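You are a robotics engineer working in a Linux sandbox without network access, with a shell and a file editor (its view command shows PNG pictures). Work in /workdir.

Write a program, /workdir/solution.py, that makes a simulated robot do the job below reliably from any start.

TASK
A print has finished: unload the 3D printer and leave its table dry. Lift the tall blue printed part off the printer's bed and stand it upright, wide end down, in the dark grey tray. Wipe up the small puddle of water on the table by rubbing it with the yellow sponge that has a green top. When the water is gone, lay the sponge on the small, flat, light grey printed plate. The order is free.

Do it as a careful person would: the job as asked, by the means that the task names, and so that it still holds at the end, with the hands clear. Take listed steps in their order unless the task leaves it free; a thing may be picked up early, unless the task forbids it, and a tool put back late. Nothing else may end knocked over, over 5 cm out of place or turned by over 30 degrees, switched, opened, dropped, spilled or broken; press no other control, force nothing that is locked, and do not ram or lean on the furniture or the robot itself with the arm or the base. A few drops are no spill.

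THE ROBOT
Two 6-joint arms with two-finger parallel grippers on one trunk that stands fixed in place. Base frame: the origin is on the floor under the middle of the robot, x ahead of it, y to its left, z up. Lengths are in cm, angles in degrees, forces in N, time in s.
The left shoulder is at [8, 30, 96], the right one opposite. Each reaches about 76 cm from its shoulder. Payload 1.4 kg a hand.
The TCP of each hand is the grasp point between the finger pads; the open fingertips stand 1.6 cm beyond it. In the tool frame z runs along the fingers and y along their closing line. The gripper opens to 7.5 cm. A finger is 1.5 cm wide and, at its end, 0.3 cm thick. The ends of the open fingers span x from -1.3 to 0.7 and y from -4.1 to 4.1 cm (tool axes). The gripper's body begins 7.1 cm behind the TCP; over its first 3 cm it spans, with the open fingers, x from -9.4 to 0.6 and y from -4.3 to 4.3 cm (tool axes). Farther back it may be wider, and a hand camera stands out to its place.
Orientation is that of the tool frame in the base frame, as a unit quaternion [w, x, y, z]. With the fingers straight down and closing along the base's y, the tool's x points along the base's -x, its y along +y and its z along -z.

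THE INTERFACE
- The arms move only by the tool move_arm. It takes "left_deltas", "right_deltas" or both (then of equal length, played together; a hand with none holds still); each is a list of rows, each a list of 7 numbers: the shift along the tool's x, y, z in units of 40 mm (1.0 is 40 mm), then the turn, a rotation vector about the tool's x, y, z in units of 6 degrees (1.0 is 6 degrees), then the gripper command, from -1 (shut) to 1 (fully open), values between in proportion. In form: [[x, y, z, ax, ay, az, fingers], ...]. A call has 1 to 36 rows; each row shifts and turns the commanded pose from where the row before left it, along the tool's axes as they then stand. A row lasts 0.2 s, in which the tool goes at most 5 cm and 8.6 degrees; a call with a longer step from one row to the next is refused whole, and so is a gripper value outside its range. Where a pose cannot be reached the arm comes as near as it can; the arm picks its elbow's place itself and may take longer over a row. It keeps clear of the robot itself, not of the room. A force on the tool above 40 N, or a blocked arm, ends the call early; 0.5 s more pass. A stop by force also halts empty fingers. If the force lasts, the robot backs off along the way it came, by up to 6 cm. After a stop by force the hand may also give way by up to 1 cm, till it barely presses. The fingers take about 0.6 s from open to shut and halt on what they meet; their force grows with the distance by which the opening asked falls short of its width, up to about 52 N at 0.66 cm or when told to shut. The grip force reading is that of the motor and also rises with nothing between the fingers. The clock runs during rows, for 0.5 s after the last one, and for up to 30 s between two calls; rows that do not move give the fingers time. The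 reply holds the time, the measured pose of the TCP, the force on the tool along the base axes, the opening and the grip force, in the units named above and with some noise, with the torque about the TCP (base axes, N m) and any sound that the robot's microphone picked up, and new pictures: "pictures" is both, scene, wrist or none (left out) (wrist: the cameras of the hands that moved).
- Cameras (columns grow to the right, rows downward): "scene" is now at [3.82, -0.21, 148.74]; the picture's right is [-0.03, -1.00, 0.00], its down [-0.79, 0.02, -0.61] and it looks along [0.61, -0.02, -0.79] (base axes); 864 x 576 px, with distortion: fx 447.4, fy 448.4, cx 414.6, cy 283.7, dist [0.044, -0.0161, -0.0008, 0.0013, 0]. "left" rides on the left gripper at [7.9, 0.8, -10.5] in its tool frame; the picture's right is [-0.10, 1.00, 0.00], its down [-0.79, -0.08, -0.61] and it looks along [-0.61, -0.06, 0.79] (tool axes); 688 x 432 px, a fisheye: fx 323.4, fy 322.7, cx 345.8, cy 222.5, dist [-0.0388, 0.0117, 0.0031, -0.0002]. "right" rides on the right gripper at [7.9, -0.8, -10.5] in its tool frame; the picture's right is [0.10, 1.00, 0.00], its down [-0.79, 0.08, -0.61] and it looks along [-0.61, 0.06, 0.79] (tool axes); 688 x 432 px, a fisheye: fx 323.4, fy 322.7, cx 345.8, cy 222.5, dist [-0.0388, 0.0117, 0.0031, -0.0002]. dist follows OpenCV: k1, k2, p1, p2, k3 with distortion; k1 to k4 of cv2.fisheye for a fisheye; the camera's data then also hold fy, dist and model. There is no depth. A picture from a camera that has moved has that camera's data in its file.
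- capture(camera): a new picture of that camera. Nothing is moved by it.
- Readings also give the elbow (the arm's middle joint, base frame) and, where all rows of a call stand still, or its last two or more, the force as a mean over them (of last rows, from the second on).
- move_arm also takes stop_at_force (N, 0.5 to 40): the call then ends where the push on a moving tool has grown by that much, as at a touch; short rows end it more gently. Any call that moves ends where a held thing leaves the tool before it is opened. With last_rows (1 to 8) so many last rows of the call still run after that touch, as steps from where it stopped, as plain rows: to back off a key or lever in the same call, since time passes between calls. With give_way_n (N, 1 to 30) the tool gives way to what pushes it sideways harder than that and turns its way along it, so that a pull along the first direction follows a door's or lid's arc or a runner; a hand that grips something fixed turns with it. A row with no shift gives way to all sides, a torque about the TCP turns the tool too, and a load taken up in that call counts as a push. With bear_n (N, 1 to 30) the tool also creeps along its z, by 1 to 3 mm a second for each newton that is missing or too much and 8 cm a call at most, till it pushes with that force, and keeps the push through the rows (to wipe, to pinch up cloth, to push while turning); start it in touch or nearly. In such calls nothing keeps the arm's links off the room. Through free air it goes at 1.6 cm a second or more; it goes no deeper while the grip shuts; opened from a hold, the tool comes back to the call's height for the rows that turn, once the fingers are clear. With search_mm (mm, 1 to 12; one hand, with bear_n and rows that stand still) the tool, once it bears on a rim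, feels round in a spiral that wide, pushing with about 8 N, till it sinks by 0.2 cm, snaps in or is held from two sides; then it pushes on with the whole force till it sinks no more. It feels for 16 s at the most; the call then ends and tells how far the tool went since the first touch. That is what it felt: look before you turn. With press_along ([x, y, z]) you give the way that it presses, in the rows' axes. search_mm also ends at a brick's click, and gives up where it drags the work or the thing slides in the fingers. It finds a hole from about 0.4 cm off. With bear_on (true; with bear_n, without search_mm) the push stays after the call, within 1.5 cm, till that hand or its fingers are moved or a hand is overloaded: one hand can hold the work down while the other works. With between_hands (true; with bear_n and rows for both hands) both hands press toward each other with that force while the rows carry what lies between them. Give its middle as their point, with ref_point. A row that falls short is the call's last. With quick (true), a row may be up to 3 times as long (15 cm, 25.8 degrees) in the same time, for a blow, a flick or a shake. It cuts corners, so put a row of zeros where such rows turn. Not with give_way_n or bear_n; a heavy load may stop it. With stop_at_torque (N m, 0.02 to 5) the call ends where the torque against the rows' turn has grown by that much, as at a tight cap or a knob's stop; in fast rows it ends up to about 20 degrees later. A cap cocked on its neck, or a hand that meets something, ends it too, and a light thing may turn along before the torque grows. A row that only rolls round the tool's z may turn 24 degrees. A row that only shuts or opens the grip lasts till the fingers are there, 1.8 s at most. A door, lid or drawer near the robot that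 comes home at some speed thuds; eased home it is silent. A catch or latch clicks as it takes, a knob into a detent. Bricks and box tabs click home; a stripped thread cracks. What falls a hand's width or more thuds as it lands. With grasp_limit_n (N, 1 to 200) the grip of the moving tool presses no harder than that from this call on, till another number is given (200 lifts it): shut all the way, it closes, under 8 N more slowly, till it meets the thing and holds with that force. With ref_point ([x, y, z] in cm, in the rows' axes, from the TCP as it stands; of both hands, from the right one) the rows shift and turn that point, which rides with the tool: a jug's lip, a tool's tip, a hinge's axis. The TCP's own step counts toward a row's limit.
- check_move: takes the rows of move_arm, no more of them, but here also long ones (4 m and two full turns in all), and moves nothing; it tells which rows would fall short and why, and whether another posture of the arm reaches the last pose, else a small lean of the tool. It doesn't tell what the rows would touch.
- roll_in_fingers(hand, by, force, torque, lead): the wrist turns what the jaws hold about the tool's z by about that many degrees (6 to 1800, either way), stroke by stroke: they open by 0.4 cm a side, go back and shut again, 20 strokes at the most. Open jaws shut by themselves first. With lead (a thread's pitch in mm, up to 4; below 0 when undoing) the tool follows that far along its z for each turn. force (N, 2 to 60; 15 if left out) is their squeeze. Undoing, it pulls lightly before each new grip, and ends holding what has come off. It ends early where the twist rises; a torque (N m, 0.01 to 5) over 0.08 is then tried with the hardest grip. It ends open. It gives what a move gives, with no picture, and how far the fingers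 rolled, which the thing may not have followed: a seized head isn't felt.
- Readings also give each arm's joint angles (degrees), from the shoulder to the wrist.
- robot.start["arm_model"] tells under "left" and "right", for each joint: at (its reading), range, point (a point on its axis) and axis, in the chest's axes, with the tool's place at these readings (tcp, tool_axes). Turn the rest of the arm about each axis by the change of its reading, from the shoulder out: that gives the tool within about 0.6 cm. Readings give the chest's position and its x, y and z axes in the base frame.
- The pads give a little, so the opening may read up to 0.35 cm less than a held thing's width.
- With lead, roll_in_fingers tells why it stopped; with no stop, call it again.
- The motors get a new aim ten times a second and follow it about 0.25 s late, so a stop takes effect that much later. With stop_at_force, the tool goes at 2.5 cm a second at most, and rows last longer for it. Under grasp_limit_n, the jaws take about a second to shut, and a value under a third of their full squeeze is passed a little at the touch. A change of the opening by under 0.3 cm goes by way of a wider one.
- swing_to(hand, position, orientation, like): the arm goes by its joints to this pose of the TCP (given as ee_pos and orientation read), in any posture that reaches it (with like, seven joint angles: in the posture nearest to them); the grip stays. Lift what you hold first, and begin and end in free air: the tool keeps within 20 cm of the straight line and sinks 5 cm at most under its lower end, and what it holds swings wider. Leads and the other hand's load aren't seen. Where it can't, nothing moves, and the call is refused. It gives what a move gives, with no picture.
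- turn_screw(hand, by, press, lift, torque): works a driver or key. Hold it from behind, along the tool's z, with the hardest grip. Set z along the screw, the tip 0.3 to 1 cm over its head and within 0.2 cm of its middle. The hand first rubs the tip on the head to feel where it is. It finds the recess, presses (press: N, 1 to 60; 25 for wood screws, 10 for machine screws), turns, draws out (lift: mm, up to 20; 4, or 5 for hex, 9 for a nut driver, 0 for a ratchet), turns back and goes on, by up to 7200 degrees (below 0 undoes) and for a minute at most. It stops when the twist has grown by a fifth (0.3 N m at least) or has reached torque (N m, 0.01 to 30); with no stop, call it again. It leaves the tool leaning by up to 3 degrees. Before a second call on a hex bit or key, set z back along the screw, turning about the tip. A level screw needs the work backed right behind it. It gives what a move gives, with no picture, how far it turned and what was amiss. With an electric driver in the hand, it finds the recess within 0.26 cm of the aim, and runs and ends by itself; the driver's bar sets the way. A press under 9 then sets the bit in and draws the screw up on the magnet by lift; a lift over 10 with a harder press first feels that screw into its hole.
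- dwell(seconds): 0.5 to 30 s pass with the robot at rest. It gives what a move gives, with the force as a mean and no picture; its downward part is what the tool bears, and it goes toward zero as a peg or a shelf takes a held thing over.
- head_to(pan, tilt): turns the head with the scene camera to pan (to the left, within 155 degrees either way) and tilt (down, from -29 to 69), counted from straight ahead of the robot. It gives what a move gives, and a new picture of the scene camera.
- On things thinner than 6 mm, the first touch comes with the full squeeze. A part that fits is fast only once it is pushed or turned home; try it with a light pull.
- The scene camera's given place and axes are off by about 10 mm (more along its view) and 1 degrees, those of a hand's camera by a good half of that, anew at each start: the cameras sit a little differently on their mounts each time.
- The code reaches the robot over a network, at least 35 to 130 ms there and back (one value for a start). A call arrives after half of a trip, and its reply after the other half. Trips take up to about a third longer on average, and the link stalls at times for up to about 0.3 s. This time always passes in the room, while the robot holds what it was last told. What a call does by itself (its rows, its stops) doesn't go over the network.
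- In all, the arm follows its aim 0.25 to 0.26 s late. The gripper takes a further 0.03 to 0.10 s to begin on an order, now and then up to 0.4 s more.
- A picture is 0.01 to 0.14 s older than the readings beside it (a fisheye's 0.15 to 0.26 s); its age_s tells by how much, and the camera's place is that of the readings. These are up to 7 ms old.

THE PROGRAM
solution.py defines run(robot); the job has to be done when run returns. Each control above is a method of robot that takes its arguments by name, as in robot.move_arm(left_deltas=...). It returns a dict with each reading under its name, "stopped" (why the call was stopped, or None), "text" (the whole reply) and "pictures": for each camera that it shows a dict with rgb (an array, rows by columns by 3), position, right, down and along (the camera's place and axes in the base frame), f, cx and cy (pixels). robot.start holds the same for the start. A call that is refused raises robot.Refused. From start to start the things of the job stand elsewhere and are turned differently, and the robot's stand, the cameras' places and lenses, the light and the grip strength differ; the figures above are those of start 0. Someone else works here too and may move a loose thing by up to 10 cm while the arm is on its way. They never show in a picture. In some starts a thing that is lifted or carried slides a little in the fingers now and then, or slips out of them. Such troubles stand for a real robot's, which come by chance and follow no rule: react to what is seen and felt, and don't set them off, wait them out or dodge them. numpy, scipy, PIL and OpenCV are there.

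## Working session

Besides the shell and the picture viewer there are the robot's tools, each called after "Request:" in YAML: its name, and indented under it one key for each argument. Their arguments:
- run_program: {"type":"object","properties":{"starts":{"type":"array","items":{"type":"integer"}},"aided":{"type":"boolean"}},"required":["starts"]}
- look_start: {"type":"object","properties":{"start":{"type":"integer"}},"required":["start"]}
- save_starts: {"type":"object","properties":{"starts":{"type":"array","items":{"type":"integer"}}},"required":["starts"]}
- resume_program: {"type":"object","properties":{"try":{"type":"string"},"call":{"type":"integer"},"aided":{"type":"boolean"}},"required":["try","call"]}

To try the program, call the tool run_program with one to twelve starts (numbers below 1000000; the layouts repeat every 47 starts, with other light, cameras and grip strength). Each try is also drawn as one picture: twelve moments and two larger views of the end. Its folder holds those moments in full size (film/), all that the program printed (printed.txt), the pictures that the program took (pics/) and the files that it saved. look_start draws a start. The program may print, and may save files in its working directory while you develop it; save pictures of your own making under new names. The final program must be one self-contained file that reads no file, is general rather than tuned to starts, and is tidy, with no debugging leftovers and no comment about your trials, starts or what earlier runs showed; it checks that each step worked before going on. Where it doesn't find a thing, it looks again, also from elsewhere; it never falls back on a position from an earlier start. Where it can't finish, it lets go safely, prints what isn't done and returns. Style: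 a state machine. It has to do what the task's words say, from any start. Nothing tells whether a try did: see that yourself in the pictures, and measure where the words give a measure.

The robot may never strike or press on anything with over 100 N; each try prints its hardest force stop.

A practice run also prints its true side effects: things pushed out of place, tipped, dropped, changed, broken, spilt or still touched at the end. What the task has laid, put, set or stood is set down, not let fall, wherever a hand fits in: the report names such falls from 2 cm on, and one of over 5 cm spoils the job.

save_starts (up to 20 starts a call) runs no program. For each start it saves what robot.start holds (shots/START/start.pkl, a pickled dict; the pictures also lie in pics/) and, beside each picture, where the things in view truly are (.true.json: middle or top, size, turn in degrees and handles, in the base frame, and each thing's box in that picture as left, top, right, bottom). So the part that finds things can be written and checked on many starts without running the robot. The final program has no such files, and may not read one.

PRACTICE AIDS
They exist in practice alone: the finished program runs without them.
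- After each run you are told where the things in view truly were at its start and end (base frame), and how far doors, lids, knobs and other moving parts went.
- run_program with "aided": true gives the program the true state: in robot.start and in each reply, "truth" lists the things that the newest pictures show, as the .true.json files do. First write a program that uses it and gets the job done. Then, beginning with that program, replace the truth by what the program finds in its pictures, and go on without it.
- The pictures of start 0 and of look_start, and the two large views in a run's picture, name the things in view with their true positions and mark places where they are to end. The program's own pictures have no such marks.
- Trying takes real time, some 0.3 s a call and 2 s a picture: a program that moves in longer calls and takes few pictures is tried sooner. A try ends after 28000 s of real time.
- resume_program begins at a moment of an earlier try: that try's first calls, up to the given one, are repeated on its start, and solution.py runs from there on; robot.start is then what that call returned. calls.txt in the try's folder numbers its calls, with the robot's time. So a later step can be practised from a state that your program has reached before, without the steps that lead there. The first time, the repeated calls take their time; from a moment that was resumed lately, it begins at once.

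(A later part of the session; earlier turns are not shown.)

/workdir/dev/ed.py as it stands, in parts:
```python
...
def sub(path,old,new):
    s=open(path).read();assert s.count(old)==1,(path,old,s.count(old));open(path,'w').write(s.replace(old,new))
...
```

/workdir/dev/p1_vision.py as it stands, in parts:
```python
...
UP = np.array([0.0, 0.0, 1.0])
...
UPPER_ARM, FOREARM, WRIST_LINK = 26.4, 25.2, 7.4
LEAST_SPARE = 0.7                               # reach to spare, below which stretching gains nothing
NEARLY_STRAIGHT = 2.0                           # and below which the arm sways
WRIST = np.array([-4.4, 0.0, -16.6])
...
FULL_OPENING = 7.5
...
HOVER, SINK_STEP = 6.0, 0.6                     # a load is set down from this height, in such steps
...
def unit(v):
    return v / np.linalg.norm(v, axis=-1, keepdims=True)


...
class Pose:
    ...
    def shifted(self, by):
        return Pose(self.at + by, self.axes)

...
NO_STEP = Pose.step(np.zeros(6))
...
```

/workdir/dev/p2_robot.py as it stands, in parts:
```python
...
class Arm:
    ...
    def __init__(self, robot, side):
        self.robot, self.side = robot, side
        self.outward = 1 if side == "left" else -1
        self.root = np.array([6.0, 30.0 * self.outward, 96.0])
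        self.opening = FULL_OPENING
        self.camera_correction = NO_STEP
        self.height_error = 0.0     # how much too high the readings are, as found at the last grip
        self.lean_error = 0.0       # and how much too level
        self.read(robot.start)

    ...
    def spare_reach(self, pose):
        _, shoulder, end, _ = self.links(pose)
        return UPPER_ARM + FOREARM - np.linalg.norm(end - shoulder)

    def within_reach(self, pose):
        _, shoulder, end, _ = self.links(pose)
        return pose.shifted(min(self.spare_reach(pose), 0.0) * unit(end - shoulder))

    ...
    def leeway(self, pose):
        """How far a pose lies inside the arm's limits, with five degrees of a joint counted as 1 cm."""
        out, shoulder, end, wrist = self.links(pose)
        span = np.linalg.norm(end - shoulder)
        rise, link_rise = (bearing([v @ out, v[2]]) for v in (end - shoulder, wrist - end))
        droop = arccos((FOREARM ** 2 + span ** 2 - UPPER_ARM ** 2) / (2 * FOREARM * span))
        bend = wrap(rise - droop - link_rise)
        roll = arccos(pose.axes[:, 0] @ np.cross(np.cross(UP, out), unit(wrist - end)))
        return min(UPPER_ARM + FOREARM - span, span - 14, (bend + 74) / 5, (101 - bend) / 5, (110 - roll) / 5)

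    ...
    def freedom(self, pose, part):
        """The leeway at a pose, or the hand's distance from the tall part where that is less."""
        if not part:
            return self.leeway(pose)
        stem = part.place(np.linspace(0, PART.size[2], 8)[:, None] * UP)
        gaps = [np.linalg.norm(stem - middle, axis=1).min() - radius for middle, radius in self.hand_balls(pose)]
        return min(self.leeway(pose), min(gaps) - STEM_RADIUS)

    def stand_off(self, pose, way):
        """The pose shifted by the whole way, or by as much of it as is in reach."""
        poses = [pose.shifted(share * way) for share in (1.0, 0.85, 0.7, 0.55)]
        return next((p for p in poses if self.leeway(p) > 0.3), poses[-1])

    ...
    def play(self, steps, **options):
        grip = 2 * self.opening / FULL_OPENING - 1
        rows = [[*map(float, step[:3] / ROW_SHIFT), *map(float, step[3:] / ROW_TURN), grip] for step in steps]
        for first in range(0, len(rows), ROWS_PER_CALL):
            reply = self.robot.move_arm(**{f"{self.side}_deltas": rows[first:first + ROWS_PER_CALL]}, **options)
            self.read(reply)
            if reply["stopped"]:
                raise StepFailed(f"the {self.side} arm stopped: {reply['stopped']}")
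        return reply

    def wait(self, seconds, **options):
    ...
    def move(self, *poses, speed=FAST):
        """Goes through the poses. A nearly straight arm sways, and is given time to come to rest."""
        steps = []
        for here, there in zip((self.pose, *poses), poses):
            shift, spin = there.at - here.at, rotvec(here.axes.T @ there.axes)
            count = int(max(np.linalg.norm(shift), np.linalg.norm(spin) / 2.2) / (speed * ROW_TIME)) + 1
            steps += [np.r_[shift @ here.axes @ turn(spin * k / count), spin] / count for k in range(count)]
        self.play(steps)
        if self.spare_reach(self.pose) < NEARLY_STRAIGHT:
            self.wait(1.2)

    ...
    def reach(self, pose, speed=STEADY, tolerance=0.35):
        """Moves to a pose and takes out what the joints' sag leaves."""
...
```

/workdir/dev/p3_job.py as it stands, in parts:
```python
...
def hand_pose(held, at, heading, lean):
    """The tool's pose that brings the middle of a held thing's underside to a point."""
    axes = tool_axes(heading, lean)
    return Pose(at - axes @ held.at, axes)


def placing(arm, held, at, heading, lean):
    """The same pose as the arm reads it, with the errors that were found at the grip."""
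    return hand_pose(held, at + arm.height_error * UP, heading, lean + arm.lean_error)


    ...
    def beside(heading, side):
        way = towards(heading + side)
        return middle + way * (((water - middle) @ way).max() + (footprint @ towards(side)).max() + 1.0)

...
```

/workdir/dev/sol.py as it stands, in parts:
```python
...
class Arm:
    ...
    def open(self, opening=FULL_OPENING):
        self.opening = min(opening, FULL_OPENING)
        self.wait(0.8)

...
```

```bash
cd /workdir/dev && cat -n p3_job.py | sed -n 1,330p
```

```text
     1	
     2	
     3	# ---------------------------------------------------------------- choosing poses
     4	
     5	def choose(candidates, merit):
     6	    return max(candidates, key=merit)
     7	
     8	
     9	def lean_of(up):
    10	    """The tool's lean at which this direction in tool axes points up."""
    11	    return float(np.degrees(np.arctan2(-up[0], -up[2])))
    12	
    13	
    14	def hand_pose(held, at, heading, lean):
    15	    """The tool's pose that brings the middle of a held thing's underside to a point."""
    16	    axes = tool_axes(heading, lean)
    17	    return Pose(at - axes @ held.at, axes)
    18	
    19	
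    20	def placing(arm, held, at, heading, lean):
    21	    """The same pose as the arm reads it, with the errors that were found at the grip."""
    22	    return hand_pose(held, at + arm.height_error * UP, heading, lean + arm.lean_error)
    23	
    24	
    25	def rests_on(thing, support, shape, margin):
    26	    offset = np.abs(support.local(thing.at)[:2])
    27	    return bool(np.all(offset < np.array(shape.size[:2]) / 2 - margin)) and thing.tilt < 20
    28	
    29	
    30	def plan_part_grip(arm, part):
    31	    """The steepest grip on the stem that leaves some reach to spare: a steep hand keeps its camera high."""
    32	    point = part.place(PART_GRIP_HEIGHT * UP)
    33	    heading = arm.heading_to(point)
    34	
    35	    def gripping(lean, short):
    36	        return Pose(point - short * towards(heading), tool_axes(heading, lean))
    37	
    38	    def merit(choice):
    39	        lean, short = choice
    40	        leeway = arm.leeway(gripping(*choice))
    41	        return 20 * min(leeway, LEAST_SPARE) + 0.15 * min(leeway, 2.4) - 0.03 * lean - 0.4 * short ** 2
    42	
    43	    return gripping(*choose(product(range(*PART_GRIP_LEAN), np.arange(0, 3.5, 0.15)), merit))
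    44	
    45	
    46	def plan_set_down(arm, held, things):
    47	    """A pose that stands the part in the tray while the low hand camera clears the rim and the table.
    48	
    49	    The hand comes from the left of the head's line of sight, so that the head sees the part's foot.
    50	    """
    51	    tray = things[TRAY]
    52	    ahead = towards(arm.heading_to(tray.at))
    53	    edges = np.vstack([pose.place(shape.edges()) for shape, pose in things.items() if shape is not PART])
    54	
    55	    def setting(along, across, twist, tip):
    56	        spot = tray.place([along, across, TRAY_FLOOR + PART.size[0] / 2 * np.sin(np.radians(tip))])
    57	        heading = arm.heading_to(spot) + twist
    58	        return spot - CREEP * towards(heading), heading, lean_of(held.axes[:, 2]) - tip
    59	
    60	    def merit(choice):
    61	        along, across, twist, tip = choice
    62	        camera = hand_pose(held, *setting(*choice)).shifted(CREEP / 2 * ahead).place(HAND_CAMERA)
    63	        gap = min(cdist(camera, edges).min(), camera[:, 2].min() - TABLE_Z - TRAY_FLOOR) - HAND_CAMERA_RADIUS
    64	        leeway = arm.leeway(placing(arm, held, *setting(*choice)).shifted(HOVER * UP))
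    65	        nearer = (tray.axes[:, 0] @ ahead) * along <= 0
    66	        return (min(gap, 1.8) + min(gap, 0.7) + 2 * min(leeway, 1.5) - 0.04 * tip - 0.003 * abs(twist + 10)
    67	                - 0.02 * max(twist, 0) - (0.07 if nearer else 0.3) * abs(along) - 1.2 * abs(across))
    68	
    69	    choices = product((0, -1.5, 1.5, -3, 3), (0, -1, 1), range(-30, 11, 10), range(0, 16, 3))
    70	    return placing(arm, held, *setting(*choose(choices, merit)))
    71	
    72	
    73	def plan_sponge_grip(arm, sponge, goals):
    74	    """A grip across the sponge, leaning as far as it takes to reach the places where it has to go."""
    75	
    76	    def gripping(lean, flip, roll):
    77	        point = sponge.place([0, 0, SPONGE_GRIP_HEIGHT + 0.03 * abs(roll)])
    78	        return Pose(point, turn(roll * sponge.axes[:, 0]) @ tool_axes(sponge.yaw + flip, lean))
    79	
    80	    def merit(choice):
    81	        lean, _, roll = choice
    82	        grip = gripping(*choice)
    83	        poses = [grip, grip.shifted(-7 * grip.axes[:, 2])]
    84	        poses += [Pose(at_height(goal, TABLE_Z + 9), tool_axes(arm.heading_to(goal), lean)) for goal in goals]
    85	        return min(*map(arm.leeway, poses), 1.5) - 0.04 * abs(lean - 32) - 0.06 * abs(roll)
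    86	
    87	    return gripping(*choose(product(range(24, 47, 2), (0, 180), range(-15, 16, 3)), merit))
    88	
    89	
    90	def plan_tip(arm, sponge):
    91	    """A pose beside the upper half of the green side of a sponge on its edge, and the push from there."""
    92	    push = -sponge.axes[:, 2]
    93	    beside = sponge.place(SPONGE.middle) + 2.8 * UP - 4.5 * push
    94	    poses = [Pose(beside, tool_axes(bearing(push) + side, lean)) for side in (-90, 90) for lean in (10, 20, 30, 40)]
    95	    return choose(poses, lambda p: min(arm.leeway(p), arm.leeway(p.shifted(7.5 * push)), 2.0)), 7.5 * push
    96	
    97	
    98	def plan_wipe(arm, held, table, water, part):
    99	    """The hand's path: down on the dry table beside the water, across it, then to and fro.
   100	
   101	    Where a thing is in the way a stroke ends short of it, by as much as the water allows. The squeezed
   102	    sponge is narrower than its outline.
   103	    """
   104	    margin = np.clip(table.room_at(water).min() - WIPE_OVERLAP, *WIPE_MARGIN)
   105	    middle, lean = water.mean(axis=0), lean_of(held.axes[:, 2])
   106	    footprint = SPONGE.edges(1.5) * [1, 1, 0]
   107	
   108	    def room(at, heading):
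   109	        return min(table.room_at(Pose.upright(at, heading).place(footprint)).min() - margin,
   110	                   arm.freedom(hand_pose(held, at, heading, lean), part) - 0.3)
   111	
   112	    def beside(heading, side):
   113	        way = towards(heading + side)
   114	        return middle + way * (((water - middle) @ way).max() + (footprint @ towards(side)).max() + 1.0)
   115	
   116	    def merit(choice):
   117	        twist, side = choice
   118	        heading = arm.heading_to(middle) + twist
   119	        rooms = [min(room(at, heading), 2.2) for at in np.linspace(beside(heading, side), middle, 3)]
   120	        return np.dot(rooms, [1.0, 0.2, 0.6]) - 0.01 * abs(twist) + 0.3 * abs(np.sin(np.radians(side)))
   121	
   122	    def passable(start, end):
   123	        return all(room(at, heading) > 0 for at in np.linspace(end, start, 4, endpoint=False))
   124	
   125	    twist, side = choose(product((0, -15, 15, -30, 30), range(0, 360, 45)), merit)
   126	    heading = arm.heading_to(middle) + twist
   127	    lanes = (0, -2.2, 2.2, -2.2, 2.2, 0)
   128	    strokes = [-5.0 * towards(side)] + [[x, y * (-1) ** k, 0] for k, x in enumerate(lanes) for y in (-4.8, 4.8)]
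   129	    detours = sorted(grid((-7, 7.5, -7, 7.5), 0, 0.5).reshape(-1, 3), key=np.linalg.norm)
   130	    path = [beside(heading, side)]
   131	    for stroke in strokes:
   132	        ends = middle + turn(UP * heading) @ stroke + detours
   133	        path.append(next((end for end in ends if passable(path[-1], end)), path[-1]))
   134	    return [placing(arm, held, at, heading, lean) for at in path]
   135	
   136	
   137	def plan_lay(arm, held, plate, part):
   138	    """A pose that lays the sponge on the plate, as nearly along it as the arm allows."""
   139	    spot = plate.place([0, 0, PLATE.size[2]])
   140	
   141	    def laying(skew):
   142	        heading = plate.yaw + skew
   143	        return hand_pose(held, spot - CREEP * towards(heading), heading, lean_of(held.axes[:, 2]))
   144	
   145	    def merit(skew):
   146	        pose = laying(skew)
   147	        return min(arm.freedom(pose, part), arm.leeway(pose.shifted(HOVER * UP)), 1.2) - 0.02 * abs(wrap(skew, 180))
   148	
   149	    return laying(choose(range(-180, 180, 6), merit))
   150	
   151	
   152	def plan_lookouts(arm, goal, part):
   153	    """Poses near a goal from which the hand camera sees past the sponge, the freest first."""
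   154	    side = goal.axes[:, 1]
   155	    back = np.cross(UP, side)
   156	    poses = [goal.shifted(way) for way in (HOVER * UP + 3 * back + 9 * side, HOVER * UP + 3 * back - 9 * side,
   157	                                           11 * UP + 5 * back)]
   158	    return sorted((p for p in poses if arm.freedom(p, part) > 0.3), key=lambda p: -arm.freedom(p, part))
   159	
   160	
   161	def plan_put_down(arm, held, table, part):
   162	    """A pose that sets a held thing on a dry spot of the table, where a steep hand can grip it again."""
   163	    lean = lean_of(held.axes[:, 2])
   164	    water = table.puddle()
   165	
   166	    def putting(spot, lean):
   167	        return placing(arm, held, spot, arm.heading_to(spot), lean)
   168	
   169	    def merit(spot):
   170	        pose = putting(spot, low_lean)
   171	        room = table.room_at([spot, *pose.place(HAND_CAMERA)]) - [5, 2, 2]
   172	        dry = np.inf if water is None else cdist([spot], water).min() - 10
   173	        reach = min(arm.freedom(pose, part), arm.leeway(putting(spot, min(lean, PART_GRIP_LEAN[0]))))
   174	        return min(*room, dry, reach, 3.0) - 0.03 * flat_distance(spot, arm.pose.at)
   175	
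   176	    low_lean = min(lean, max(lean - 15, 85))
   177	    return putting(choose(grid((38, 62, -44, 44), TABLE_Z, 4).reshape(-1, 3), merit), low_lean)
   178	
   179	
   180	# ---------------------------------------------------------------- the job
   181	
   182	class State(Enum):
   183	    PREPARE = auto()
   184	    SURVEY = auto()
   185	    APPROACH_PART = auto()
   186	    GRASP_PART = auto()
   187	    FETCH_PART = auto()
   188	    LIFT_PART = auto()
   189	    REGRIP_PART = auto()
   190	    SET_PART = auto()
   191	    TIP_SPONGE = auto()
   192	    GRASP_SPONGE = auto()
   193	    CHECK_WATER = auto()
   194	    WIPE = auto()
   195	    LAY_SPONGE = auto()
   196	    RECOVER = auto()
   197	    PUT_DOWN = auto()
   198	    FINISHED = auto()
   199	
   200	
   201	class Job:
   202	    """Each state has a method of its name, which returns the next state or raises StepFailed."""
   203	
   204	    def __init__(self, robot):
   205	        self.robot = robot
   206	        self.left, self.right = self.arms = Arm(robot, "left"), Arm(robot, "right")
   207	        self.head = Head(robot, self.arms)
   208	        self.visits = Counter()
   209	        self.things = {}            # shape -> pose, as last seen
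   210	        self.sponge_view = None     # the picture in which the sponge was last seen
   211	        self.obstacle = None        # the tall part's last known pose, which the right arm keeps clear of
   212	        self.target = None          # the part's pose as the hand that goes for it has measured it
   213	        self.origin = None          # where that hand has gripped the part, till the part is clear of that place
   214	        self.held = None            # the pose in tool axes of what is being carried
   215	        self.puddle = None          # where the water was first seen
   216	        self.viewpoint = 0          # which of the views showed it; the water is checked from there
   217	        self.table = None           # the last map of the table from that viewpoint
   218	        self.water = None           # the points that are wet on that map
   219	        self.undone = ["nothing has been done"]
   220	
   221	    def run(self):
   222	        state = State.PREPARE
   223	        while state is not State.FINISHED:
   224	            self.visits[state] += 1
   225	            try:
   226	                state = getattr(self, state.name.lower())()
   227	            except (StepFailed, self.robot.Refused) as trouble:
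   228	                print(f"{state.name} failed: {trouble}")
   229	                state = State.RECOVER if self.visits[State.RECOVER] < SETBACKS + 2 * ATTEMPTS else State.FINISHED
   230	        print("Not done: " + "; ".join(self.undone) + "." if self.undone else "The job is done.")
   231	
   232	    def may_try(self, state):
   233	        return self.visits[state] < ATTEMPTS and self.visits[State.RECOVER] < SETBACKS
   234	
   235	    # -------- seeing
   236	
   237	    def views(self):
   238	        """Pictures of the table: from the head, turned this way and that, then from the left hand."""
   239	        for angles in HEAD_ANGLES:
   240	            view = self.head.look(angles)
   241	            self.head.hide_arms(view)
   242	            yield view
   243	        for lookout in LOOKOUTS:
   244	            yield self.left.look_from(*lookout)
   245	
   246	    def look_round(self, wanted):
   247	        """Finds the things and the water; looks again from elsewhere while something wanted is missing.
   248	
   249	        The faintest specks count only while the sponge is in the hand.
   250	        """
   251	        contrast = SPECK_CONTRAST * (1 if self.right.holding else 2)
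   252	        plate, self.things = self.things.get(PLATE), {}
   253	        for count, view in enumerate(self.views()):
   254	            found = self.find_things(view, plate)
   255	            if SPONGE not in self.things:
   256	                self.sponge_view = view
   257	            self.things = {**found, **self.things}
   258	            self.obstacle = self.things.get(PART, self.obstacle)
   259	            table = TableMap(view, found)
   260	            puddle = table.puddle() if self.puddle is None else None
   261	            if puddle is not None:
   262	                self.puddle, self.viewpoint = puddle.mean(axis=0), count
   263	            if count == self.viewpoint:
   264	                self.table = table
   265	                self.water = None if self.puddle is None else table.drops(self.puddle, contrast)
   266	            if self.puddle is not None and count >= self.viewpoint and all(shape in self.things for shape in wanted):
   267	                return
   268	
   269	    def find_things(self, view, last_plate):
   270	        """A plate that the sponge covers keeps the place where it was last seen."""
   271	        part = find_part(view)
   272	        sponge = None if self.right.holding else find_sponge(view)
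   273	        for shape, pose in ((PART, part), (SPONGE, sponge)):
   274	            if pose:
   275	                view.hide(view.silhouette(shape.pieces, pose), 2)
   276	        tray, plate = find_flat(view, TRAY), find_flat(view, PLATE)
   277	        covered = sponge and last_plate and flat_distance(sponge.at, last_plate.at) < 8
   278	        if covered and not (plate and flat_distance(plate.at, last_plate.at) < FARTHEST_MOVE):
   279	            plate = last_plate
   280	        if sponge and plate and flat_distance(sponge.at, plate.at) < 5:
   281	            middle = sponge.place(SPONGE.middle)
   282	            sponge = sponge.shifted(view.on_level(view.project(middle), middle[2] + PLATE.size[2]) - middle)
   283	        return {shape: pose for shape, pose in zip((PART, SPONGE, TRAY, PLATE), (part, sponge, tray, plate)) if pose}
   284	
   285	    def feel_and_see(self, arm, shape):
   286	        """Checks that the thing is still in the hand, and measures how it lies there.
   287	
   288	        Returns the picture, and whether it showed the thing clearly.
   289	        """
   290	        if not arm.holding:
   291	            raise StepFailed(f"the {shape.name} is not in the hand")
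   292	        view = arm.look()
   293	        pose = measure_held(view, shape, arm.pose, self.held)
   294	        if pose:
   295	            self.held = arm.pose.inverse() @ pose
   296	        return view, pose is not None
   297	
   298	    # -------- states
   299	
   300	    def prepare(self):
   301	        for arm in self.arms:
   302	            arm.calibrate()
   303	        return State.SURVEY
   304	
   305	    def survey(self):
   306	        """With the hands out of the way, sees what is left to do."""
   307	        for arm in self.arms:
   308	            arm.go_aside(21, 56, 60, 20)
   309	        self.look_round((PART, TRAY, SPONGE, PLATE))
   310	        part, tray, sponge, plate = (self.things.get(shape) for shape in (PART, TRAY, SPONGE, PLATE))
   311	        standing = part and tray and not on_bed(part) and rests_on(part, tray, TRAY, 2.5)
   312	        laid = sponge and plate and rests_on(sponge, plate, PLATE, 1.5)
   313	        checks = {"the blue part does not stand in the tray": standing,
   314	                  "the water was not found": self.puddle is not None,
   315	                  "the table is still wet": self.water is None,
   316	                  "the sponge does not lie on the plate": laid}
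   317	        self.undone = [fault for fault, good in checks.items() if not good]
   318	        if not standing and part and tray and self.may_try(State.APPROACH_PART):
   319	            return State.APPROACH_PART
   320	        to_wipe = self.water is not None and self.may_try(State.WIPE)
   321	        if sponge and (to_wipe or (plate and not laid)):
   322	            step = State.TIP_SPONGE if sponge.tilt > 45 else State.GRASP_SPONGE
   323	            if self.may_try(step):
   324	                return step
   325	        return State.FINISHED
   326	
   327	    def approach_part(self):
   328	        """Closes in on the stem by stages, measuring it anew at each."""
   329	        arm, part = self.left, self.things[PART]
   330	        arm.go_aside(34, 33, 0, 40)
```

```bash
cd /workdir/dev && cat -n p3_job.py | sed -n 327,620p; cat w18.py; cat chk.py
```

```text
   327	    def approach_part(self):
   328	        """Closes in on the stem by stages, measuring it anew at each."""
   329	        arm, part = self.left, self.things[PART]
   330	        arm.go_aside(34, 33, 0, 40)
   331	        distances = [17.0, 8.0, 3.0]
   332	        for _ in range(7):
   333	            grip = plan_part_grip(arm, part)
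   334	            heading = arm.heading_to(grip.at)
   335	            stage = grip.shifted(-distances[0] * towards(heading))
   336	            if distances[0] > 10:
   337	                arm.reach(Pose(stage.at, tool_axes(heading, min(lean_of(grip.axes[2]), 88))), FAST, 1.5)
   338	            else:
   339	                arm.reach(stage, SLOW, 0.6)
   340	            seen = measure_part(arm.look(), part)
   341	            if not seen:
   342	                raise StepFailed("the hand camera does not see the blue part")
   343	            expected, part = part, levelled(seen, arm.pose)
   344	            if np.linalg.norm(part.at - expected.at) < 0.7 + distances[0] / 4:
   345	                distances.pop(0)
   346	            if not distances:
   347	                self.target = part
   348	                return State.GRASP_PART
   349	        raise StepFailed("the hand did not get in line with the blue part")
   350	
   351	    def grasp_part(self):
   352	        """Shuts the fingers once the hand camera shows the stem between them."""
   353	        arm, part = self.left, self.target
   354	        goal = plan_part_grip(arm, part)
   355	        for _ in range(7):
   356	            arm.reach(goal, GENTLE, 0.5)
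   357	            seen = measure_part(arm.look(), part)
   358	            if not seen:    # the bed's edge hides the part from a hand that is too low
   359	                goal = arm.raised(part.at[2] + PART_GRIP_HEIGHT + 1.5 - arm.pose.at[2])
   360	                continue
   361	            self.target = part = levelled(seen, arm.pose)
   362	            hand = Pose.upright(arm.pose.at, arm.heading)
   363	            depth, aside, above = hand.local(part.place(PART_GRIP_HEIGHT * UP))
   364	            goal = plan_part_grip(arm, part)
   365	            at_limit = hand.local(goal.at)[0] < 0.25
   366	            if depth < GRIP_DEPTH[0] or (depth > GRIP_DEPTH[1] and not at_limit):
   367	                continue
   368	            if abs(aside) < 0.6 and abs(above) < 0.8:
   369	                break
   370	            goal = arm.raised(above).shifted(aside * hand.axes[:, 1])
   371	        else:
   372	            raise StepFailed("the hand did not get round the blue part")
   373	        if depth > GRIP_DEPTH[1] and self.visits[State.FETCH_PART] < 2:
   374	            return State.FETCH_PART
   375	        self.held = arm.pose.inverse() @ seen
   376	        arm.height_error = part.at[2] - self.things[PART].at[2]
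   377	        arm.lean_error = lean_of(arm.pose.axes[2]) - lean_of(self.held.axes[:, 2])
   378	        arm.shut(PART_GRIP_FORCE)
   379	        if not 2.3 < arm.width < 3.8:
   380	            arm.open()
   381	            raise StepFailed("the fingers did not close on the stem")
   382	        self.origin = arm.pose
   383	        return State.LIFT_PART
   384	
   385	    def fetch_part(self):
   386	        """Slides a part at the end of the arm's reach a little nearer; lower down the fingers reach farther."""
   387	        arm = self.left
   388	        back = -towards(arm.heading)
   389	        arm.reach(arm.raised(self.target.at[2] + PART_FETCH_HEIGHT - arm.pose.at[2]), GENTLE, 0.6)
   390	        arm.shut(PINCH_FORCE)
   391	        if arm.holding:
   392	            arm.shift(1.8 * back + 0.3 * UP, speed=GENTLE / 2)
   393	        arm.let_go()
   394	        arm.shift(1.5 * back + UP, 1.5 * back + 2 * UP, speed=GENTLE)
   395	        return State.GRASP_PART
   396	
   397	    def lift_part(self):
   398	        """Lifts the part clear of the bed's clips, and sees that it is, before drawing it out of the printer."""
   399	        arm = self.left
   400	        for height in PART_LIFT + np.array([2.0, 3.5, 5.0]):
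   401	            arm.move(arm.raised(self.origin.at[2] + height - arm.pose.at[2]), speed=SLOW)
   402	            _, seen = self.feel_and_see(arm, PART)
   403	            if seen and self.held.inverse().at[2] > PART_LOOSE_HEIGHT and self.visits[State.REGRIP_PART] < 3:
   404	                return State.REGRIP_PART
   405	            if seen and (arm.pose @ self.held).at[2] > self.target.at[2] + PART_LIFT:
   406	                break
   407	        else:
   408	            print("The blue part was not seen to come up.")
   409	            return State.PUT_DOWN
   410	        if on_bed(self.things[PART]):
   411	            back = -towards(arm.heading)
   412	            arm.shift(1.5 * back + UP, speed=1.0 if arm.spare_reach(arm.pose) < NEARLY_STRAIGHT else SLOW)
   413	            way = back * (DRAW_OUT - flat_distance(arm.pose.at, self.origin.at))
   414	            arm.shift(0.3 * way + UP, 0.7 * way, speed=SLOW)
   415	        self.origin = None
   416	        return State.SET_PART
   417	
   418	    def regrip_part(self):
   419	        """Stands a part that has slid down in the fingers back where it was, to grip it anew."""
   420	        arm = self.left
   421	        arm.reach(arm.raised(self.target.at[2] - (arm.pose @ self.held).at[2]), GENTLE, 0.5)
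   422	        arm.let_go()
   423	        return State.GRASP_PART
   424	
   425	    def set_part(self):
   426	        """Carries the part low till it hangs over the tray as that lies now, and lowers it till it stands."""
   427	        arm = self.left
   428	        for _ in range(5):
   429	            self.feel_and_see(arm, PART)
   430	            self.see_tray()
   431	            goal = plan_set_down(arm, self.held, self.things)
   432	            above = goal.shifted(HOVER * UP)
   433	            if np.linalg.norm(above.at - arm.pose.at) < 3.5:
   434	                break
   435	            if arm.pose.at[2] > above.at[2] + 3:
   436	                arm.shift(UP * (above.at[2] + 1 - arm.pose.at[2]))
   437	            arm.reach(above, tolerance=1.0)
   438	        else:
   439	            raise StepFailed("the part did not get over the tray")
   440	        if arm.touch_down(goal) > 1.6:
   441	            arm.shift(HOVER * UP)
   442	            raise StepFailed("the part came to rest above the tray's floor")
   443	        self.obstacle = Pose.upright(at_height((arm.pose @ self.held).at, TABLE_Z + TRAY_FLOOR))
   444	        arm.let_go()
   445	        arm.withdraw()
   446	        return State.SURVEY
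   447	
   448	    def see_tray(self):
   449	        """Finds the tray relative to the foot of the part in the hand."""
   450	        for angles in HEAD_ANGLES:
   451	            view = self.head.look(angles)
   452	            part = (self.left.pose @ self.held).shifted(-self.left.height_error * UP)
   453	            foot = find_foot(view, part)
   454	            if foot:
   455	                self.head.learn(FOOT, view, foot, part)
   456	            self.head.hide_arms(view)
   457	            view.hide(view.silhouette(PART.pieces, part), 3)
   458	            tray = find_flat(view, TRAY, self.things[TRAY])
   459	            if tray:
   460	                self.things[TRAY] = tray
   461	                return
   462	            self.left.shift(8 * towards(self.left.heading + 135))
   463	        raise StepFailed("the tray is not in sight")
   464	
   465	    def tip_sponge(self):
   466	        """Pushes a sponge that stands on its edge over, so that it lies with the green side up."""
   467	        arm = self.right
   468	        start, push = plan_tip(arm, self.things[SPONGE])
   469	        arm.move(arm.stand_off(start, 7 * UP))
   470	        arm.open(0.5)
   471	        arm.reach(start, SLOW, 0.6)
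   472	        arm.shift(push, speed=SLOW)
   473	        arm.shift(6 * UP)
   474	        arm.open()
   475	        return State.SURVEY
   476	
   477	    def grasp_sponge(self):
   478	        """Lines the fingers up over the sponge before they sink: one that brushes it would tip it up."""
   479	        arm, sponge = self.right, self.things[SPONGE]
   480	        goals = [self.things[PLATE].at] if PLATE in self.things else []
   481	        if self.water is not None:
   482	            goals.append(self.puddle + 2 * towards(arm.heading_to(self.puddle)))
   483	        grip, distance = plan_sponge_grip(arm, sponge, goals), 12.0
   484	        for _ in range(9):
   485	            arm.reach(arm.stand_off(grip, -distance * grip.axes[:, 2]),
   486	                      *((FAST, 1.5) if distance > 10 else (SLOW, 0.3)))
   487	            sponge = measure_flat(arm.look(), SPONGE, sponge, arm.pose)
   488	            if not sponge:
   489	                raise StepFailed("the hand camera does not see the sponge")
   490	            grip = plan_sponge_grip(arm, sponge, goals)
   491	            miss = np.abs(grip.local(arm.pose.at)[:2])
   492	            if distance < 10 and miss[0] < 1.2 and miss[1] < 0.25 and arm.error(Pose(arm.pose.at, grip.axes)) < 1:
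   493	                break
   494	            distance = 5.0 if miss.max() < 4 else 12.0
   495	        else:
   496	            raise StepFailed("the hand did not get over the sponge")
   497	        view, first_seen = self.sponge_view, self.things[SPONGE]
   498	        if not view.fisheye and flat_distance(sponge.at, first_seen.at) < 3.5:
   499	            self.head.learn(SPONGE, view, first_seen, Pose(at_height(sponge.at, first_seen.at[2]), sponge.axes))
   500	        for distance in (4.2, 3.4, 2.4, 0.0):
   501	            arm.reach(grip.shifted(-distance * grip.axes[:, 2]), SLOW, 0.35)
   502	        held = arm.pose.inverse() @ sponge
   503	        self.held = Pose(held.at * [1, 0, 1], tool_axes(0, lean_of(held.axes[:, 2])).T)
   504	        arm.height_error = sponge.at[2] - first_seen.at[2]
   505	        arm.shut(SPONGE_GRIP_FORCE)
   506	        if arm.width < SPONGE_HOLD_WIDTH and self.may_try(State.GRASP_SPONGE):
   507	            arm.open()
   508	            raise StepFailed("the fingers have no good hold of the sponge")
   509	        arm.shift(-6 * arm.pose.axes[:, 2])
   510	        self.feel_and_see(arm, SPONGE)
   511	        return State.CHECK_WATER
   512	
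   513	    def check_water(self):
   514	        arm = self.right
   515	        arm.go_aside(43, 42, 15, lean_of(self.held.axes[:, 2]))
   516	        self.feel_and_see(arm, SPONGE)
   517	        self.look_round((PLATE,))
   518	        if arm.width < SPONGE_HOLD_WIDTH and self.may_try(State.PUT_DOWN):
   519	            return State.PUT_DOWN
   520	        if self.water is not None and self.may_try(State.WIPE):
   521	            return State.WIPE
   522	        return State.LAY_SPONGE
   523	
   524	    def wipe(self):
   525	        arm = self.right
   526	        path = plan_wipe(arm, self.held, self.table, self.water, self.obstacle)
   527	        arm.move(arm.stand_off(path[0].shifted(HOVER * UP), 3 * UP))
   528	        arm.touch_down(path[0])
   529	        arm.shift(*np.diff([pose.at for pose in path], axis=0), speed=6.0)
   530	        arm.shift(HOVER * UP)
   531	        return State.CHECK_WATER
   532	
   533	    def lay_sponge(self):
   534	        """Measures the plate with the hand camera, past the sponge, and lowers the sponge on to it."""
   535	        arm, plate, part = self.right, self.things.get(PLATE), self.obstacle
   536	        if not plate:
   537	            raise StepFailed("the plate is not in sight")
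   538	        seen = None
   539	        for lookout in plan_lookouts(arm, plan_lay(arm, self.held, plate, part), part):
   540	            arm.reach(lookout, FAST, 1.5)
   541	            view, _ = self.feel_and_see(arm, SPONGE)
   542	            view.hide(view.silhouette(SPONGE.pieces, arm.pose @ self.held), 12)
   543	            view.balance(plate.at)
   544	            seen = measure_flat(view, PLATE, plate.shifted(arm.height_error * UP), arm.pose)
   545	            if seen:
   546	                break
   547	        if not (seen and flat_distance(seen.at, plate.at) < 3.2) and self.visits[State.LAY_SPONGE] < 3:
   548	            raise StepFailed("the hand camera does not show the plate where it was seen from afar")
   549	        goal = plan_lay(arm, self.held, seen or plate.shifted(arm.height_error * UP), part)
   550	        arm.move(goal.shifted(HOVER * UP), speed=STEADY)
   551	        arm.touch_down(goal)
   552	        arm.shift(SINK_STEP * UP, speed=SLOW)
   553	        arm.let_go()
   554	        arm.withdraw()
   555	        return State.SURVEY
   556	
   557	    def recover(self):
   558	        """Takes up the work again with what is still in a hand; clears an empty hand away."""
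   559	        for arm in self.arms:
   560	            arm.wait(1.2)   # fingers that have lost their load take this long to shut
   561	        carrying = State.LIFT_PART if self.origin else State.SET_PART
   562	        for arm, last_step, first_step in ((self.left, carrying, carrying),
   563	                                           (self.right, State.LAY_SPONGE, State.CHECK_WATER)):
   564	            if arm.holding and self.may_try(last_step):
   565	                return first_step
   566	            if arm.holding and self.visits[State.PUT_DOWN] < ATTEMPTS:
   567	                return State.PUT_DOWN
   568	        for arm in self.arms:
   569	            if arm.pose.at[0] > 26:
   570	                arm.open()
   571	                arm.withdraw()
   572	        return State.SURVEY
   573	
   574	    def put_down(self):
   575	        """Sets the thing in the hand back, or on a free spot of the table, to grip it anew or to give up on it."""
   576	        if self.left.holding:
   577	            arm, goal = self.left, self.origin or plan_put_down(self.left, self.held, self.table, None)
   578	        else:
   579	            arm, goal = self.right, plan_put_down(self.right, self.held, self.table, self.obstacle)
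   580	        arm.rise_to(goal.at[2] + HOVER)
   581	        arm.move(goal.shifted(HOVER * UP), speed=STEADY)
   582	        arm.touch_down(goal)
   583	        arm.let_go()
   584	        arm.withdraw()
   585	        return State.SURVEY
   586	
   587	
   588	def run(robot):
   589	    Job(robot).run()
"""wipe plans on first pictures of runs: coverage and time"""
from w1 import *
import time
E=[e for e in pickle.load(open('w1.pkl','rb')) if e['kind']=='run'][::2]
st=pickle.load(open('/workdir/shots/0/start.pkl','rb'));arm=Arm(FakeRobot(st),'right')
rows=[]
for e in E:
    if e['key'][:3] in('012','013','014'): continue
    v,th=load(e);w=TableMap(v,th).puddle()
    # without the sponge: fill its place with table colour
    m=grow(v.silhouette(SPONGE.pieces,th[SPONGE]),12);p=pic(e['file']);p['rgb']=cv2.inpaint(p['rgb'],m,5,cv2.INPAINT_TELEA);v=View(p);del th[SPONGE]
    T=TableMap(v,th);part=Pose.upright(th[TRAY].at)
    ax=tool_axes(0,33);held=Pose(-np.array([0,0,2.6])@ax,ax.T)
    t=time.process_time();path=plan_wipe(arm,held,T,w,part);t=time.process_time()-t
    S=[p@held for p in path];dense=[Pose(a.at+(b.at-a.at)*k,a.axes) for a,b in zip(S,S[1:]) for k in np.linspace(0,1,12)]
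    depth=np.max([np.min([4.5,3]-np.abs(s.local(w)[:,:2]),axis=1) for s in dense],axis=0)
    rows.append((depth.min(),e['key'],t,S,v,w,T))
rows.sort(key=lambda r:r[0]);print([(r[1][:-4],round(r[0],1),round(r[2],1)) for r in rows[:14]],max(r[2] for r in rows))
ims=[]
for d,k,t,S,v,w,T in rows[:10]:
    m=w.mean(0);P=grid((m[0]-16,m[0]+16,m[1]-16,m[1]+16),TABLE_Z,.1);im=np.ascontiguousarray(v.sample(v.rgb,P).astype('uint8')[::-1,::-1])
    px=lambda q:np.int32((m[:2]+16-q[...,:2])[...,::-1]*10)
    for i,s in enumerate(S): cv2.polylines(im,[px(s.place(SPONGE.edges()))],True,(255,0,0) if i==0 else (0,120,0),1)
    cv2.polylines(im,[px(np.array([s.at for s in S]))],False,(0,0,255),1);cv2.putText(im,k[:-4],(2,14),0,.5,(255,0,0),1);ims.append(im[:320,:320])
Image.fromarray(np.vstack([np.hstack(ims[i:i+5]) for i in (0,5)])).save('z.jpg',quality=88)
"""first and last head pictures of runs, from above, round the work area"""
import sys,glob,json,os,cv2,numpy as np
from sol import *
from PIL import Image
def view(f):
    j=json.load(open(f[:-4]+'.json'));j['rgb']=np.array(Image.open(f).convert('RGB'));return View(j)
rows=[]
for d in sum((sorted(glob.glob(f'/workdir/runs/{a}*')) for a in sys.argv[1:]),[]):
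    fs=sorted(glob.glob(d+'/pics/*scene.png'));ims=[]
    fs=[f for f in fs if not os.path.basename(f).startswith('000')]
    for f,(x0,y0,x1,y1) in ((fs[0],(400,190,600,350)),(fs[-1],(400,190,600,350)),(fs[-1],(240,170,540,410))):
        a=np.array(Image.open(f).convert('RGB'))[y0:y1,x0:x1].astype(float)
        if x0==400:
            m=np.median(a.reshape(-1,3),0);a=np.clip((a/m-1)*420+150,0,255)
        ims.append(cv2.resize(a.astype('uint8'),(275,220),interpolation=cv2.INTER_CUBIC))
    r=np.hstack(ims).copy();cv2.putText(r,os.path.basename(d),(4,16),0,.55,(255,0,0),2);rows.append(r)
if len(rows)%2: rows.append(rows[0]*0)
Image.fromarray(np.vstack([np.hstack(rows[i:i+2]) for i in range(0,len(rows),2)])).save('z.jpg',quality=90)
```

```bash
cd /workdir/dev && cp p1_vision.py p1.bak && cp p2_robot.py p2.bak && cp p3_job.py p3.bak && python3 - <<'EOF'
from ed import *
sub(V,"""LEAST_SPARE = 0.7                               # reach to spare, below which stretching gains nothing
""","""LEAST_SPARE = 0.7                               # reach to spare, below which the force reading runs wild
""")
sub(R,"""        self.opening = FULL_OPENING
        self.camera_correction = NO_STEP
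""","""        self.length = UPPER_ARM + FOREARM
        self.opening = FULL_OPENING
        self.camera_correction = NO_STEP
""")
sub(R,"return UPPER_ARM + FOREARM - np.linalg.norm(end - shoulder)","return self.length - np.linalg.norm(end - shoulder)")
sub(R,"pose.shifted(min(self.spare_reach(pose), 0.0) * unit(end - shoulder))","pose.shifted(min(self.spare_reach(pose) - LEAST_SPARE, 0.0) * unit(end - shoulder))")
sub(R,"return min(UPPER_ARM + FOREARM - span, span - 14,","return min(self.length - span, span - 14,")
sub(R,"if self.leeway(p) > 0.3), poses[-1])","if self.leeway(p) > LEAST_SPARE), poses[-1])")
sub(R,"""            if reply["stopped"]:
                raise""","""            if reply["stopped"]:
                if "force" in reply["stopped"] and self.spare_reach(self.pose) < NEARLY_STRAIGHT:
                    self.length -= 0.3      # from now on the arm stays more bent
                raise""")
sub(R,'''        """Goes through the poses. A nearly straight arm sways, and is given time to come to rest."""
        steps = []
''','''        """Goes through the poses, as far as they are in reach. A nearly straight arm is given time to come to rest."""
        poses, steps = [self.within_reach(pose) for pose in poses], []
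''')
sub(J,"""                   arm.freedom(hand_pose(held, at, heading, lean), part) - 0.3)
""","""                   arm.freedom(placing(arm, held, at, heading, lean), part) - LEAST_SPARE)
""")
sub(J,"""        return np.dot(rooms, [1.0, 0.2, 0.6]) - 0.01 * abs(twist) + 0.3 * abs(np.sin(np.radians(side)))
""","""        above = arm.leeway(placing(arm, held, beside(heading, side) + HOVER * UP, heading, lean))
        return (np.dot(rooms, [1.0, 0.2, 0.6]) + 2 * min(above, 1.3) - 0.01 * abs(twist)
                + 0.3 * abs(np.sin(np.radians(side))))
""")
EOF
./build.sh && python3 w18.py; grep -rh "stopped" /workdir/runs/038_703206/printed.txt | sort | uniq -c | head -5; ls /workdir/runs | tail -20
```

```text
1583 ../solution.py
[('023_start132381', np.float64(1.9), 0.2), ('023_start406060', np.float64(2.2), 0.2), ('018_start42', np.float64(2.5), 0.2), ('023_start774174', np.float64(2.5), 0.1), ('021_start60', np.float64(2.5), 0.1), ('020_start54', np.float64(2.6), 0.1), ('023_start355011', np.float64(2.6), 0.1), ('015_start32', np.float64(2.6), 0.1), ('023_start658831', np.float64(2.6), 0.1), ('021_start55', np.float64(2.6), 0.1), ('015_start34', np.float64(2.6), 0.1), ('019_start52', np.float64(2.6), 0.1), ('023_start256075', np.float64(2.6), 0.1), ('018_start41', np.float64(2.6), 0.1)] 0.24369225899999947
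036_start40
036_start8
037_start21
037_start3
037_start40
037_start8
038_start132204
038_start281213
038_start337830
038_start371162
038_start382409
038_start385049
038_start399979
038_start483055
038_start703206
038_start81278
038_start830253
038_start830377
039_start703206
040_start703206grep: /workdir/runs/038_703206/printed.txt: No such file or directory
```

```bash
cd /workdir/runs; cat 038_start703206/printed.txt | sort | uniq -c | sort -rn | head -8; cd ../dev; python3 chk.py 038_
```

```text
     17 CHECK_WATER failed: the right arm stopped: stopped in row 2 (right hand): the force on the tool passed its limit at 40 N (the readings are from after the stop); the commanded pose is now the measured one
      5 RECOVER failed: the right arm stopped: stopped in row 4 (right hand): the force on the tool passed its limit at 40 N (the readings are from after the stop); the commanded pose is now the measured one
      5 PUT_DOWN failed: the right arm stopped: stopped in row 2 (right hand): the force on the tool passed its limit at 40 N (the readings are from after the stop); the commanded pose is now the measured one
      2 RECOVER failed: the right arm stopped: stopped in row 3 (right hand): the force on the tool passed its limit at 40 N (the readings are from after the stop); the commanded pose is now the measured one
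      1 WIPE failed: the right arm stopped: stopped in row 2 (right hand): the force on the tool passed its limit at 40 N (the readings are from after the stop); the commanded pose is now the measured one
      1 RECOVER failed: the left arm stopped: stopped in row 2 (right hand): the force on the tool passed its limit at 40 N (the readings are from after the stop); the commanded pose is now the measured one
      1 PUT_DOWN failed: the right arm stopped: stopped in row 3 (right hand): the force on the tool passed its limit at 40 N (the readings are from after the stop); the commanded pose is now the measured one
      1 Not done: the table is still wet; the sponge does not lie on the plate.
```

View /workdir/dev/z.jpg

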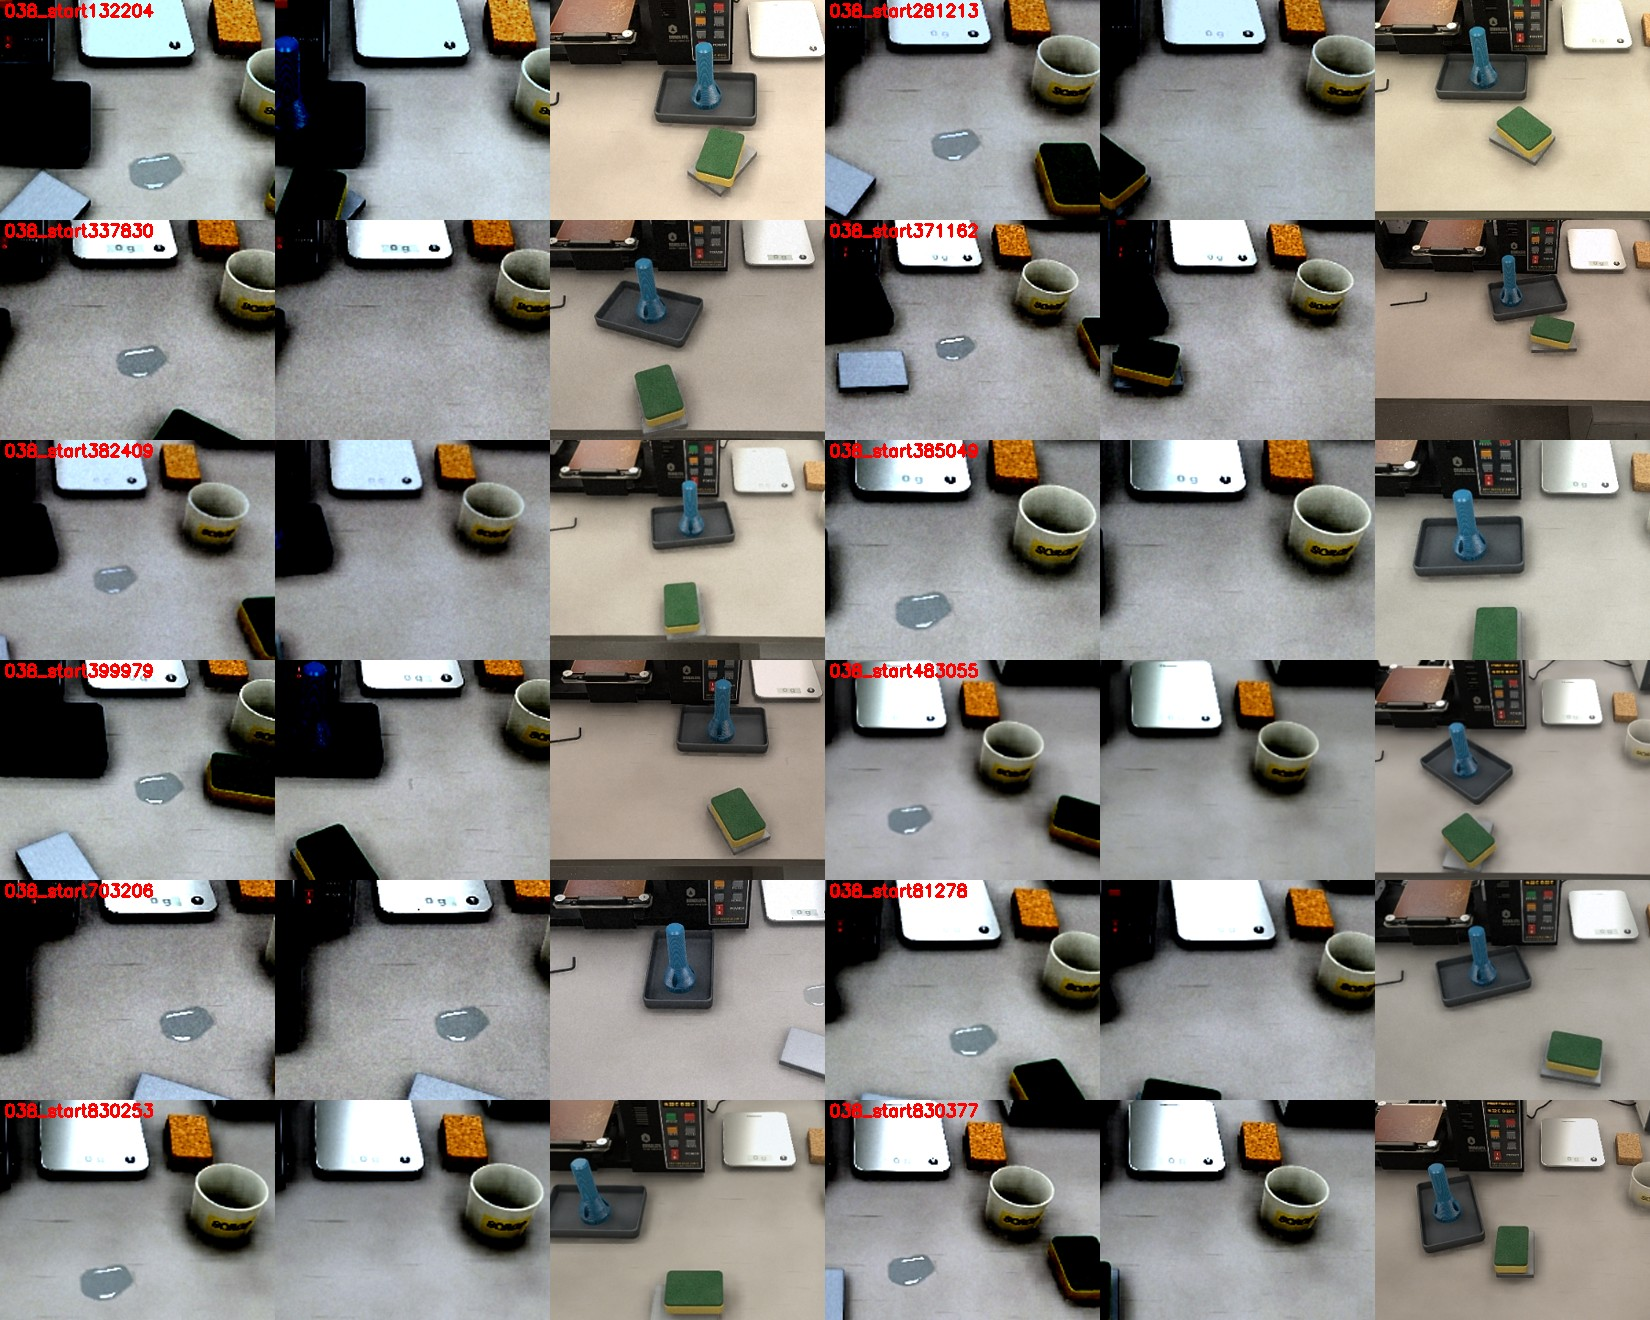

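```bash
cd /workdir/dev; cat ../runs/038_start399979/printed.txt; ls ../runs/038_start399979/pics | grep scene; python3 - <<'EOF'
import glob,cv2,numpy as np
from PIL import Image
fs=sorted(glob.glob('/workdir/runs/038_start399979/pics/*scene.png'))
ims=[]
for f in fs:
    a=np.array(Image.open(f).convert('RGB'))[250:320,470:560].astype(float)
    m=np.median(a.reshape(-1,3),0);a=np.clip((a/m-1)*600+150,0,255)
    im=cv2.resize(a.astype('uint8'),(360,280),interpolation=cv2.INTER_CUBIC);cv2.putText(im,f[-13:],(4,16),0,.55,(255,0,0),2);ims.append(im)
while len(ims)%4: ims.append(ims[0]*0)
Image.fromarray(np.vstack([np.hstack(ims[i:i+4]) for i in range(0,len(ims),4)])).save('z.jpg',quality=92)
EOF
grep -n "class TableMap" -A110 p1_vision.py
```

```text
The job is done.
000_scene.json
000_scene.png
016_scene.json
016_scene.png
017_scene.json
017_scene.png
018_scene.json
018_scene.png
050_scene.json
050_scene.png
055_scene.json
055_scene.png
073_scene.json
073_scene.png
099_scene.json
099_scene.png
121_scene.json
121_scene.png
141_scene.json
141_scene.png
160_scene.json
160_scene.png
181_scene.json
181_scene.png
594:class TableMap:
595-    """The table from above, as one picture shows it: how much room there is, and where it looks wet.
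596-
597-    Water is darker and bluer than the table and, unlike a shadow, has a sharp rim. Glare spoils the hue
598-    and the picture's brightest channel, so darkness is read from its dimmest one.
599-    """
600-
601-    def __init__(self, view, things):
602-        self.points = grid(WORK_AREA, TABLE_Z)
603-        light, blue, peak = (cv2.GaussianBlur(view.sample(image, self.points), (0, 0), 1.2)
604-                             for image in (view.tone[..., view.white.argmin()], view.blueness, view.rgb.max(axis=2)))
605-        glare = peak > 250
606-        plain = (view.sample(view.clear, self.points) > 0) & (np.abs(light) < 0.45)
607-        lit = plain & ~glare & (light > -0.2)
608-        blue = np.where(glare, 0, blue - (np.median(blue[lit]) if lit.any() else 0))
609-        table = plain & (np.abs(blue) < 0.12)
610-        self.dark, self.speckle = -excess(light, table, 49), -excess(light, True, 15)
611-        dim, blue = self.dark > WET_CONTRAST, excess(blue, table, 49)
612-        taken = opened(~plain | (self.dark > 0.24) | (blue < -0.045), 2) | opened((blue > 0.1) & ~dim, 9)
613-        for shape, pose in things.items():
614-            taken |= view.sample(view.silhouette(shape.pieces, pose), self.points)
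615-        free = (patches(grow(taken, 5) == 0, 1) or [np.zeros_like(plain)])[0] & (self.points[..., 0] < FREE_TABLE_END)
616-        inside, outside = (cv2.distanceTransform(np.uint8(grow(free, 5) == k), cv2.DIST_L2, 5) for k in (1, 0))
617-        self.room = (inside - outside) * CELL
618-        self.wet = opened(closed(dim & ((blue > 0.015) | glare) & free, 5), 3)
619-
620-    def room_at(self, points):
621-        """How far each point lies from the nearest thing or edge; below zero inside a thing."""
622-        cells = (np.asarray(points)[:, :2] - self.points[0, 0, :2]) / CELL
623-        return pick(self.room, cells[None, :, ::-1])[0]
624-
625-    def stands_out(self, patch):
626-        """How much darker a patch is than most of the table close round it."""
627-        around = (grow(patch, 4) > grow(patch, 2)) & (self.room > 0)
628-        return np.median(self.dark[patch]) - np.percentile(self.dark[around], 75) if around.any() else 0.0
629-
630-    def puddle(self):
631-        """The points of the puddle, if there is one."""
632-        best = max(patches(self.wet, PUDDLE_AREA / CELL ** 2), key=self.stands_out, default=None)
633-        return self.points[best] if best is not None and self.stands_out(best) > WET_CONTRAST else None
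634-
635-    def drops(self, middle, contrast):
636-        """The points of what is left of a puddle, down to specks of that contrast, if anything is.
637-
638-        A speck that clings to a thing is its shadow.
639-        """
640-        distance = np.linalg.norm(self.points - middle, axis=-1)
641-        near = distance < WIPE_RADIUS + 2
642-        found = [p for p in patches(self.wet * near, DROP_AREA / CELL ** 2) if self.stands_out(p) > WET_CONTRAST]
643-        found += [p for p in patches(opened(self.speckle > contrast, 2) * near, 3)
644-                  if distance[p].max() < WIPE_RADIUS and self.room[p].min() > 0.3 and self.room[p].mean() > 1.1]
645-        return self.points[np.any(found, axis=0)] if found else None
```

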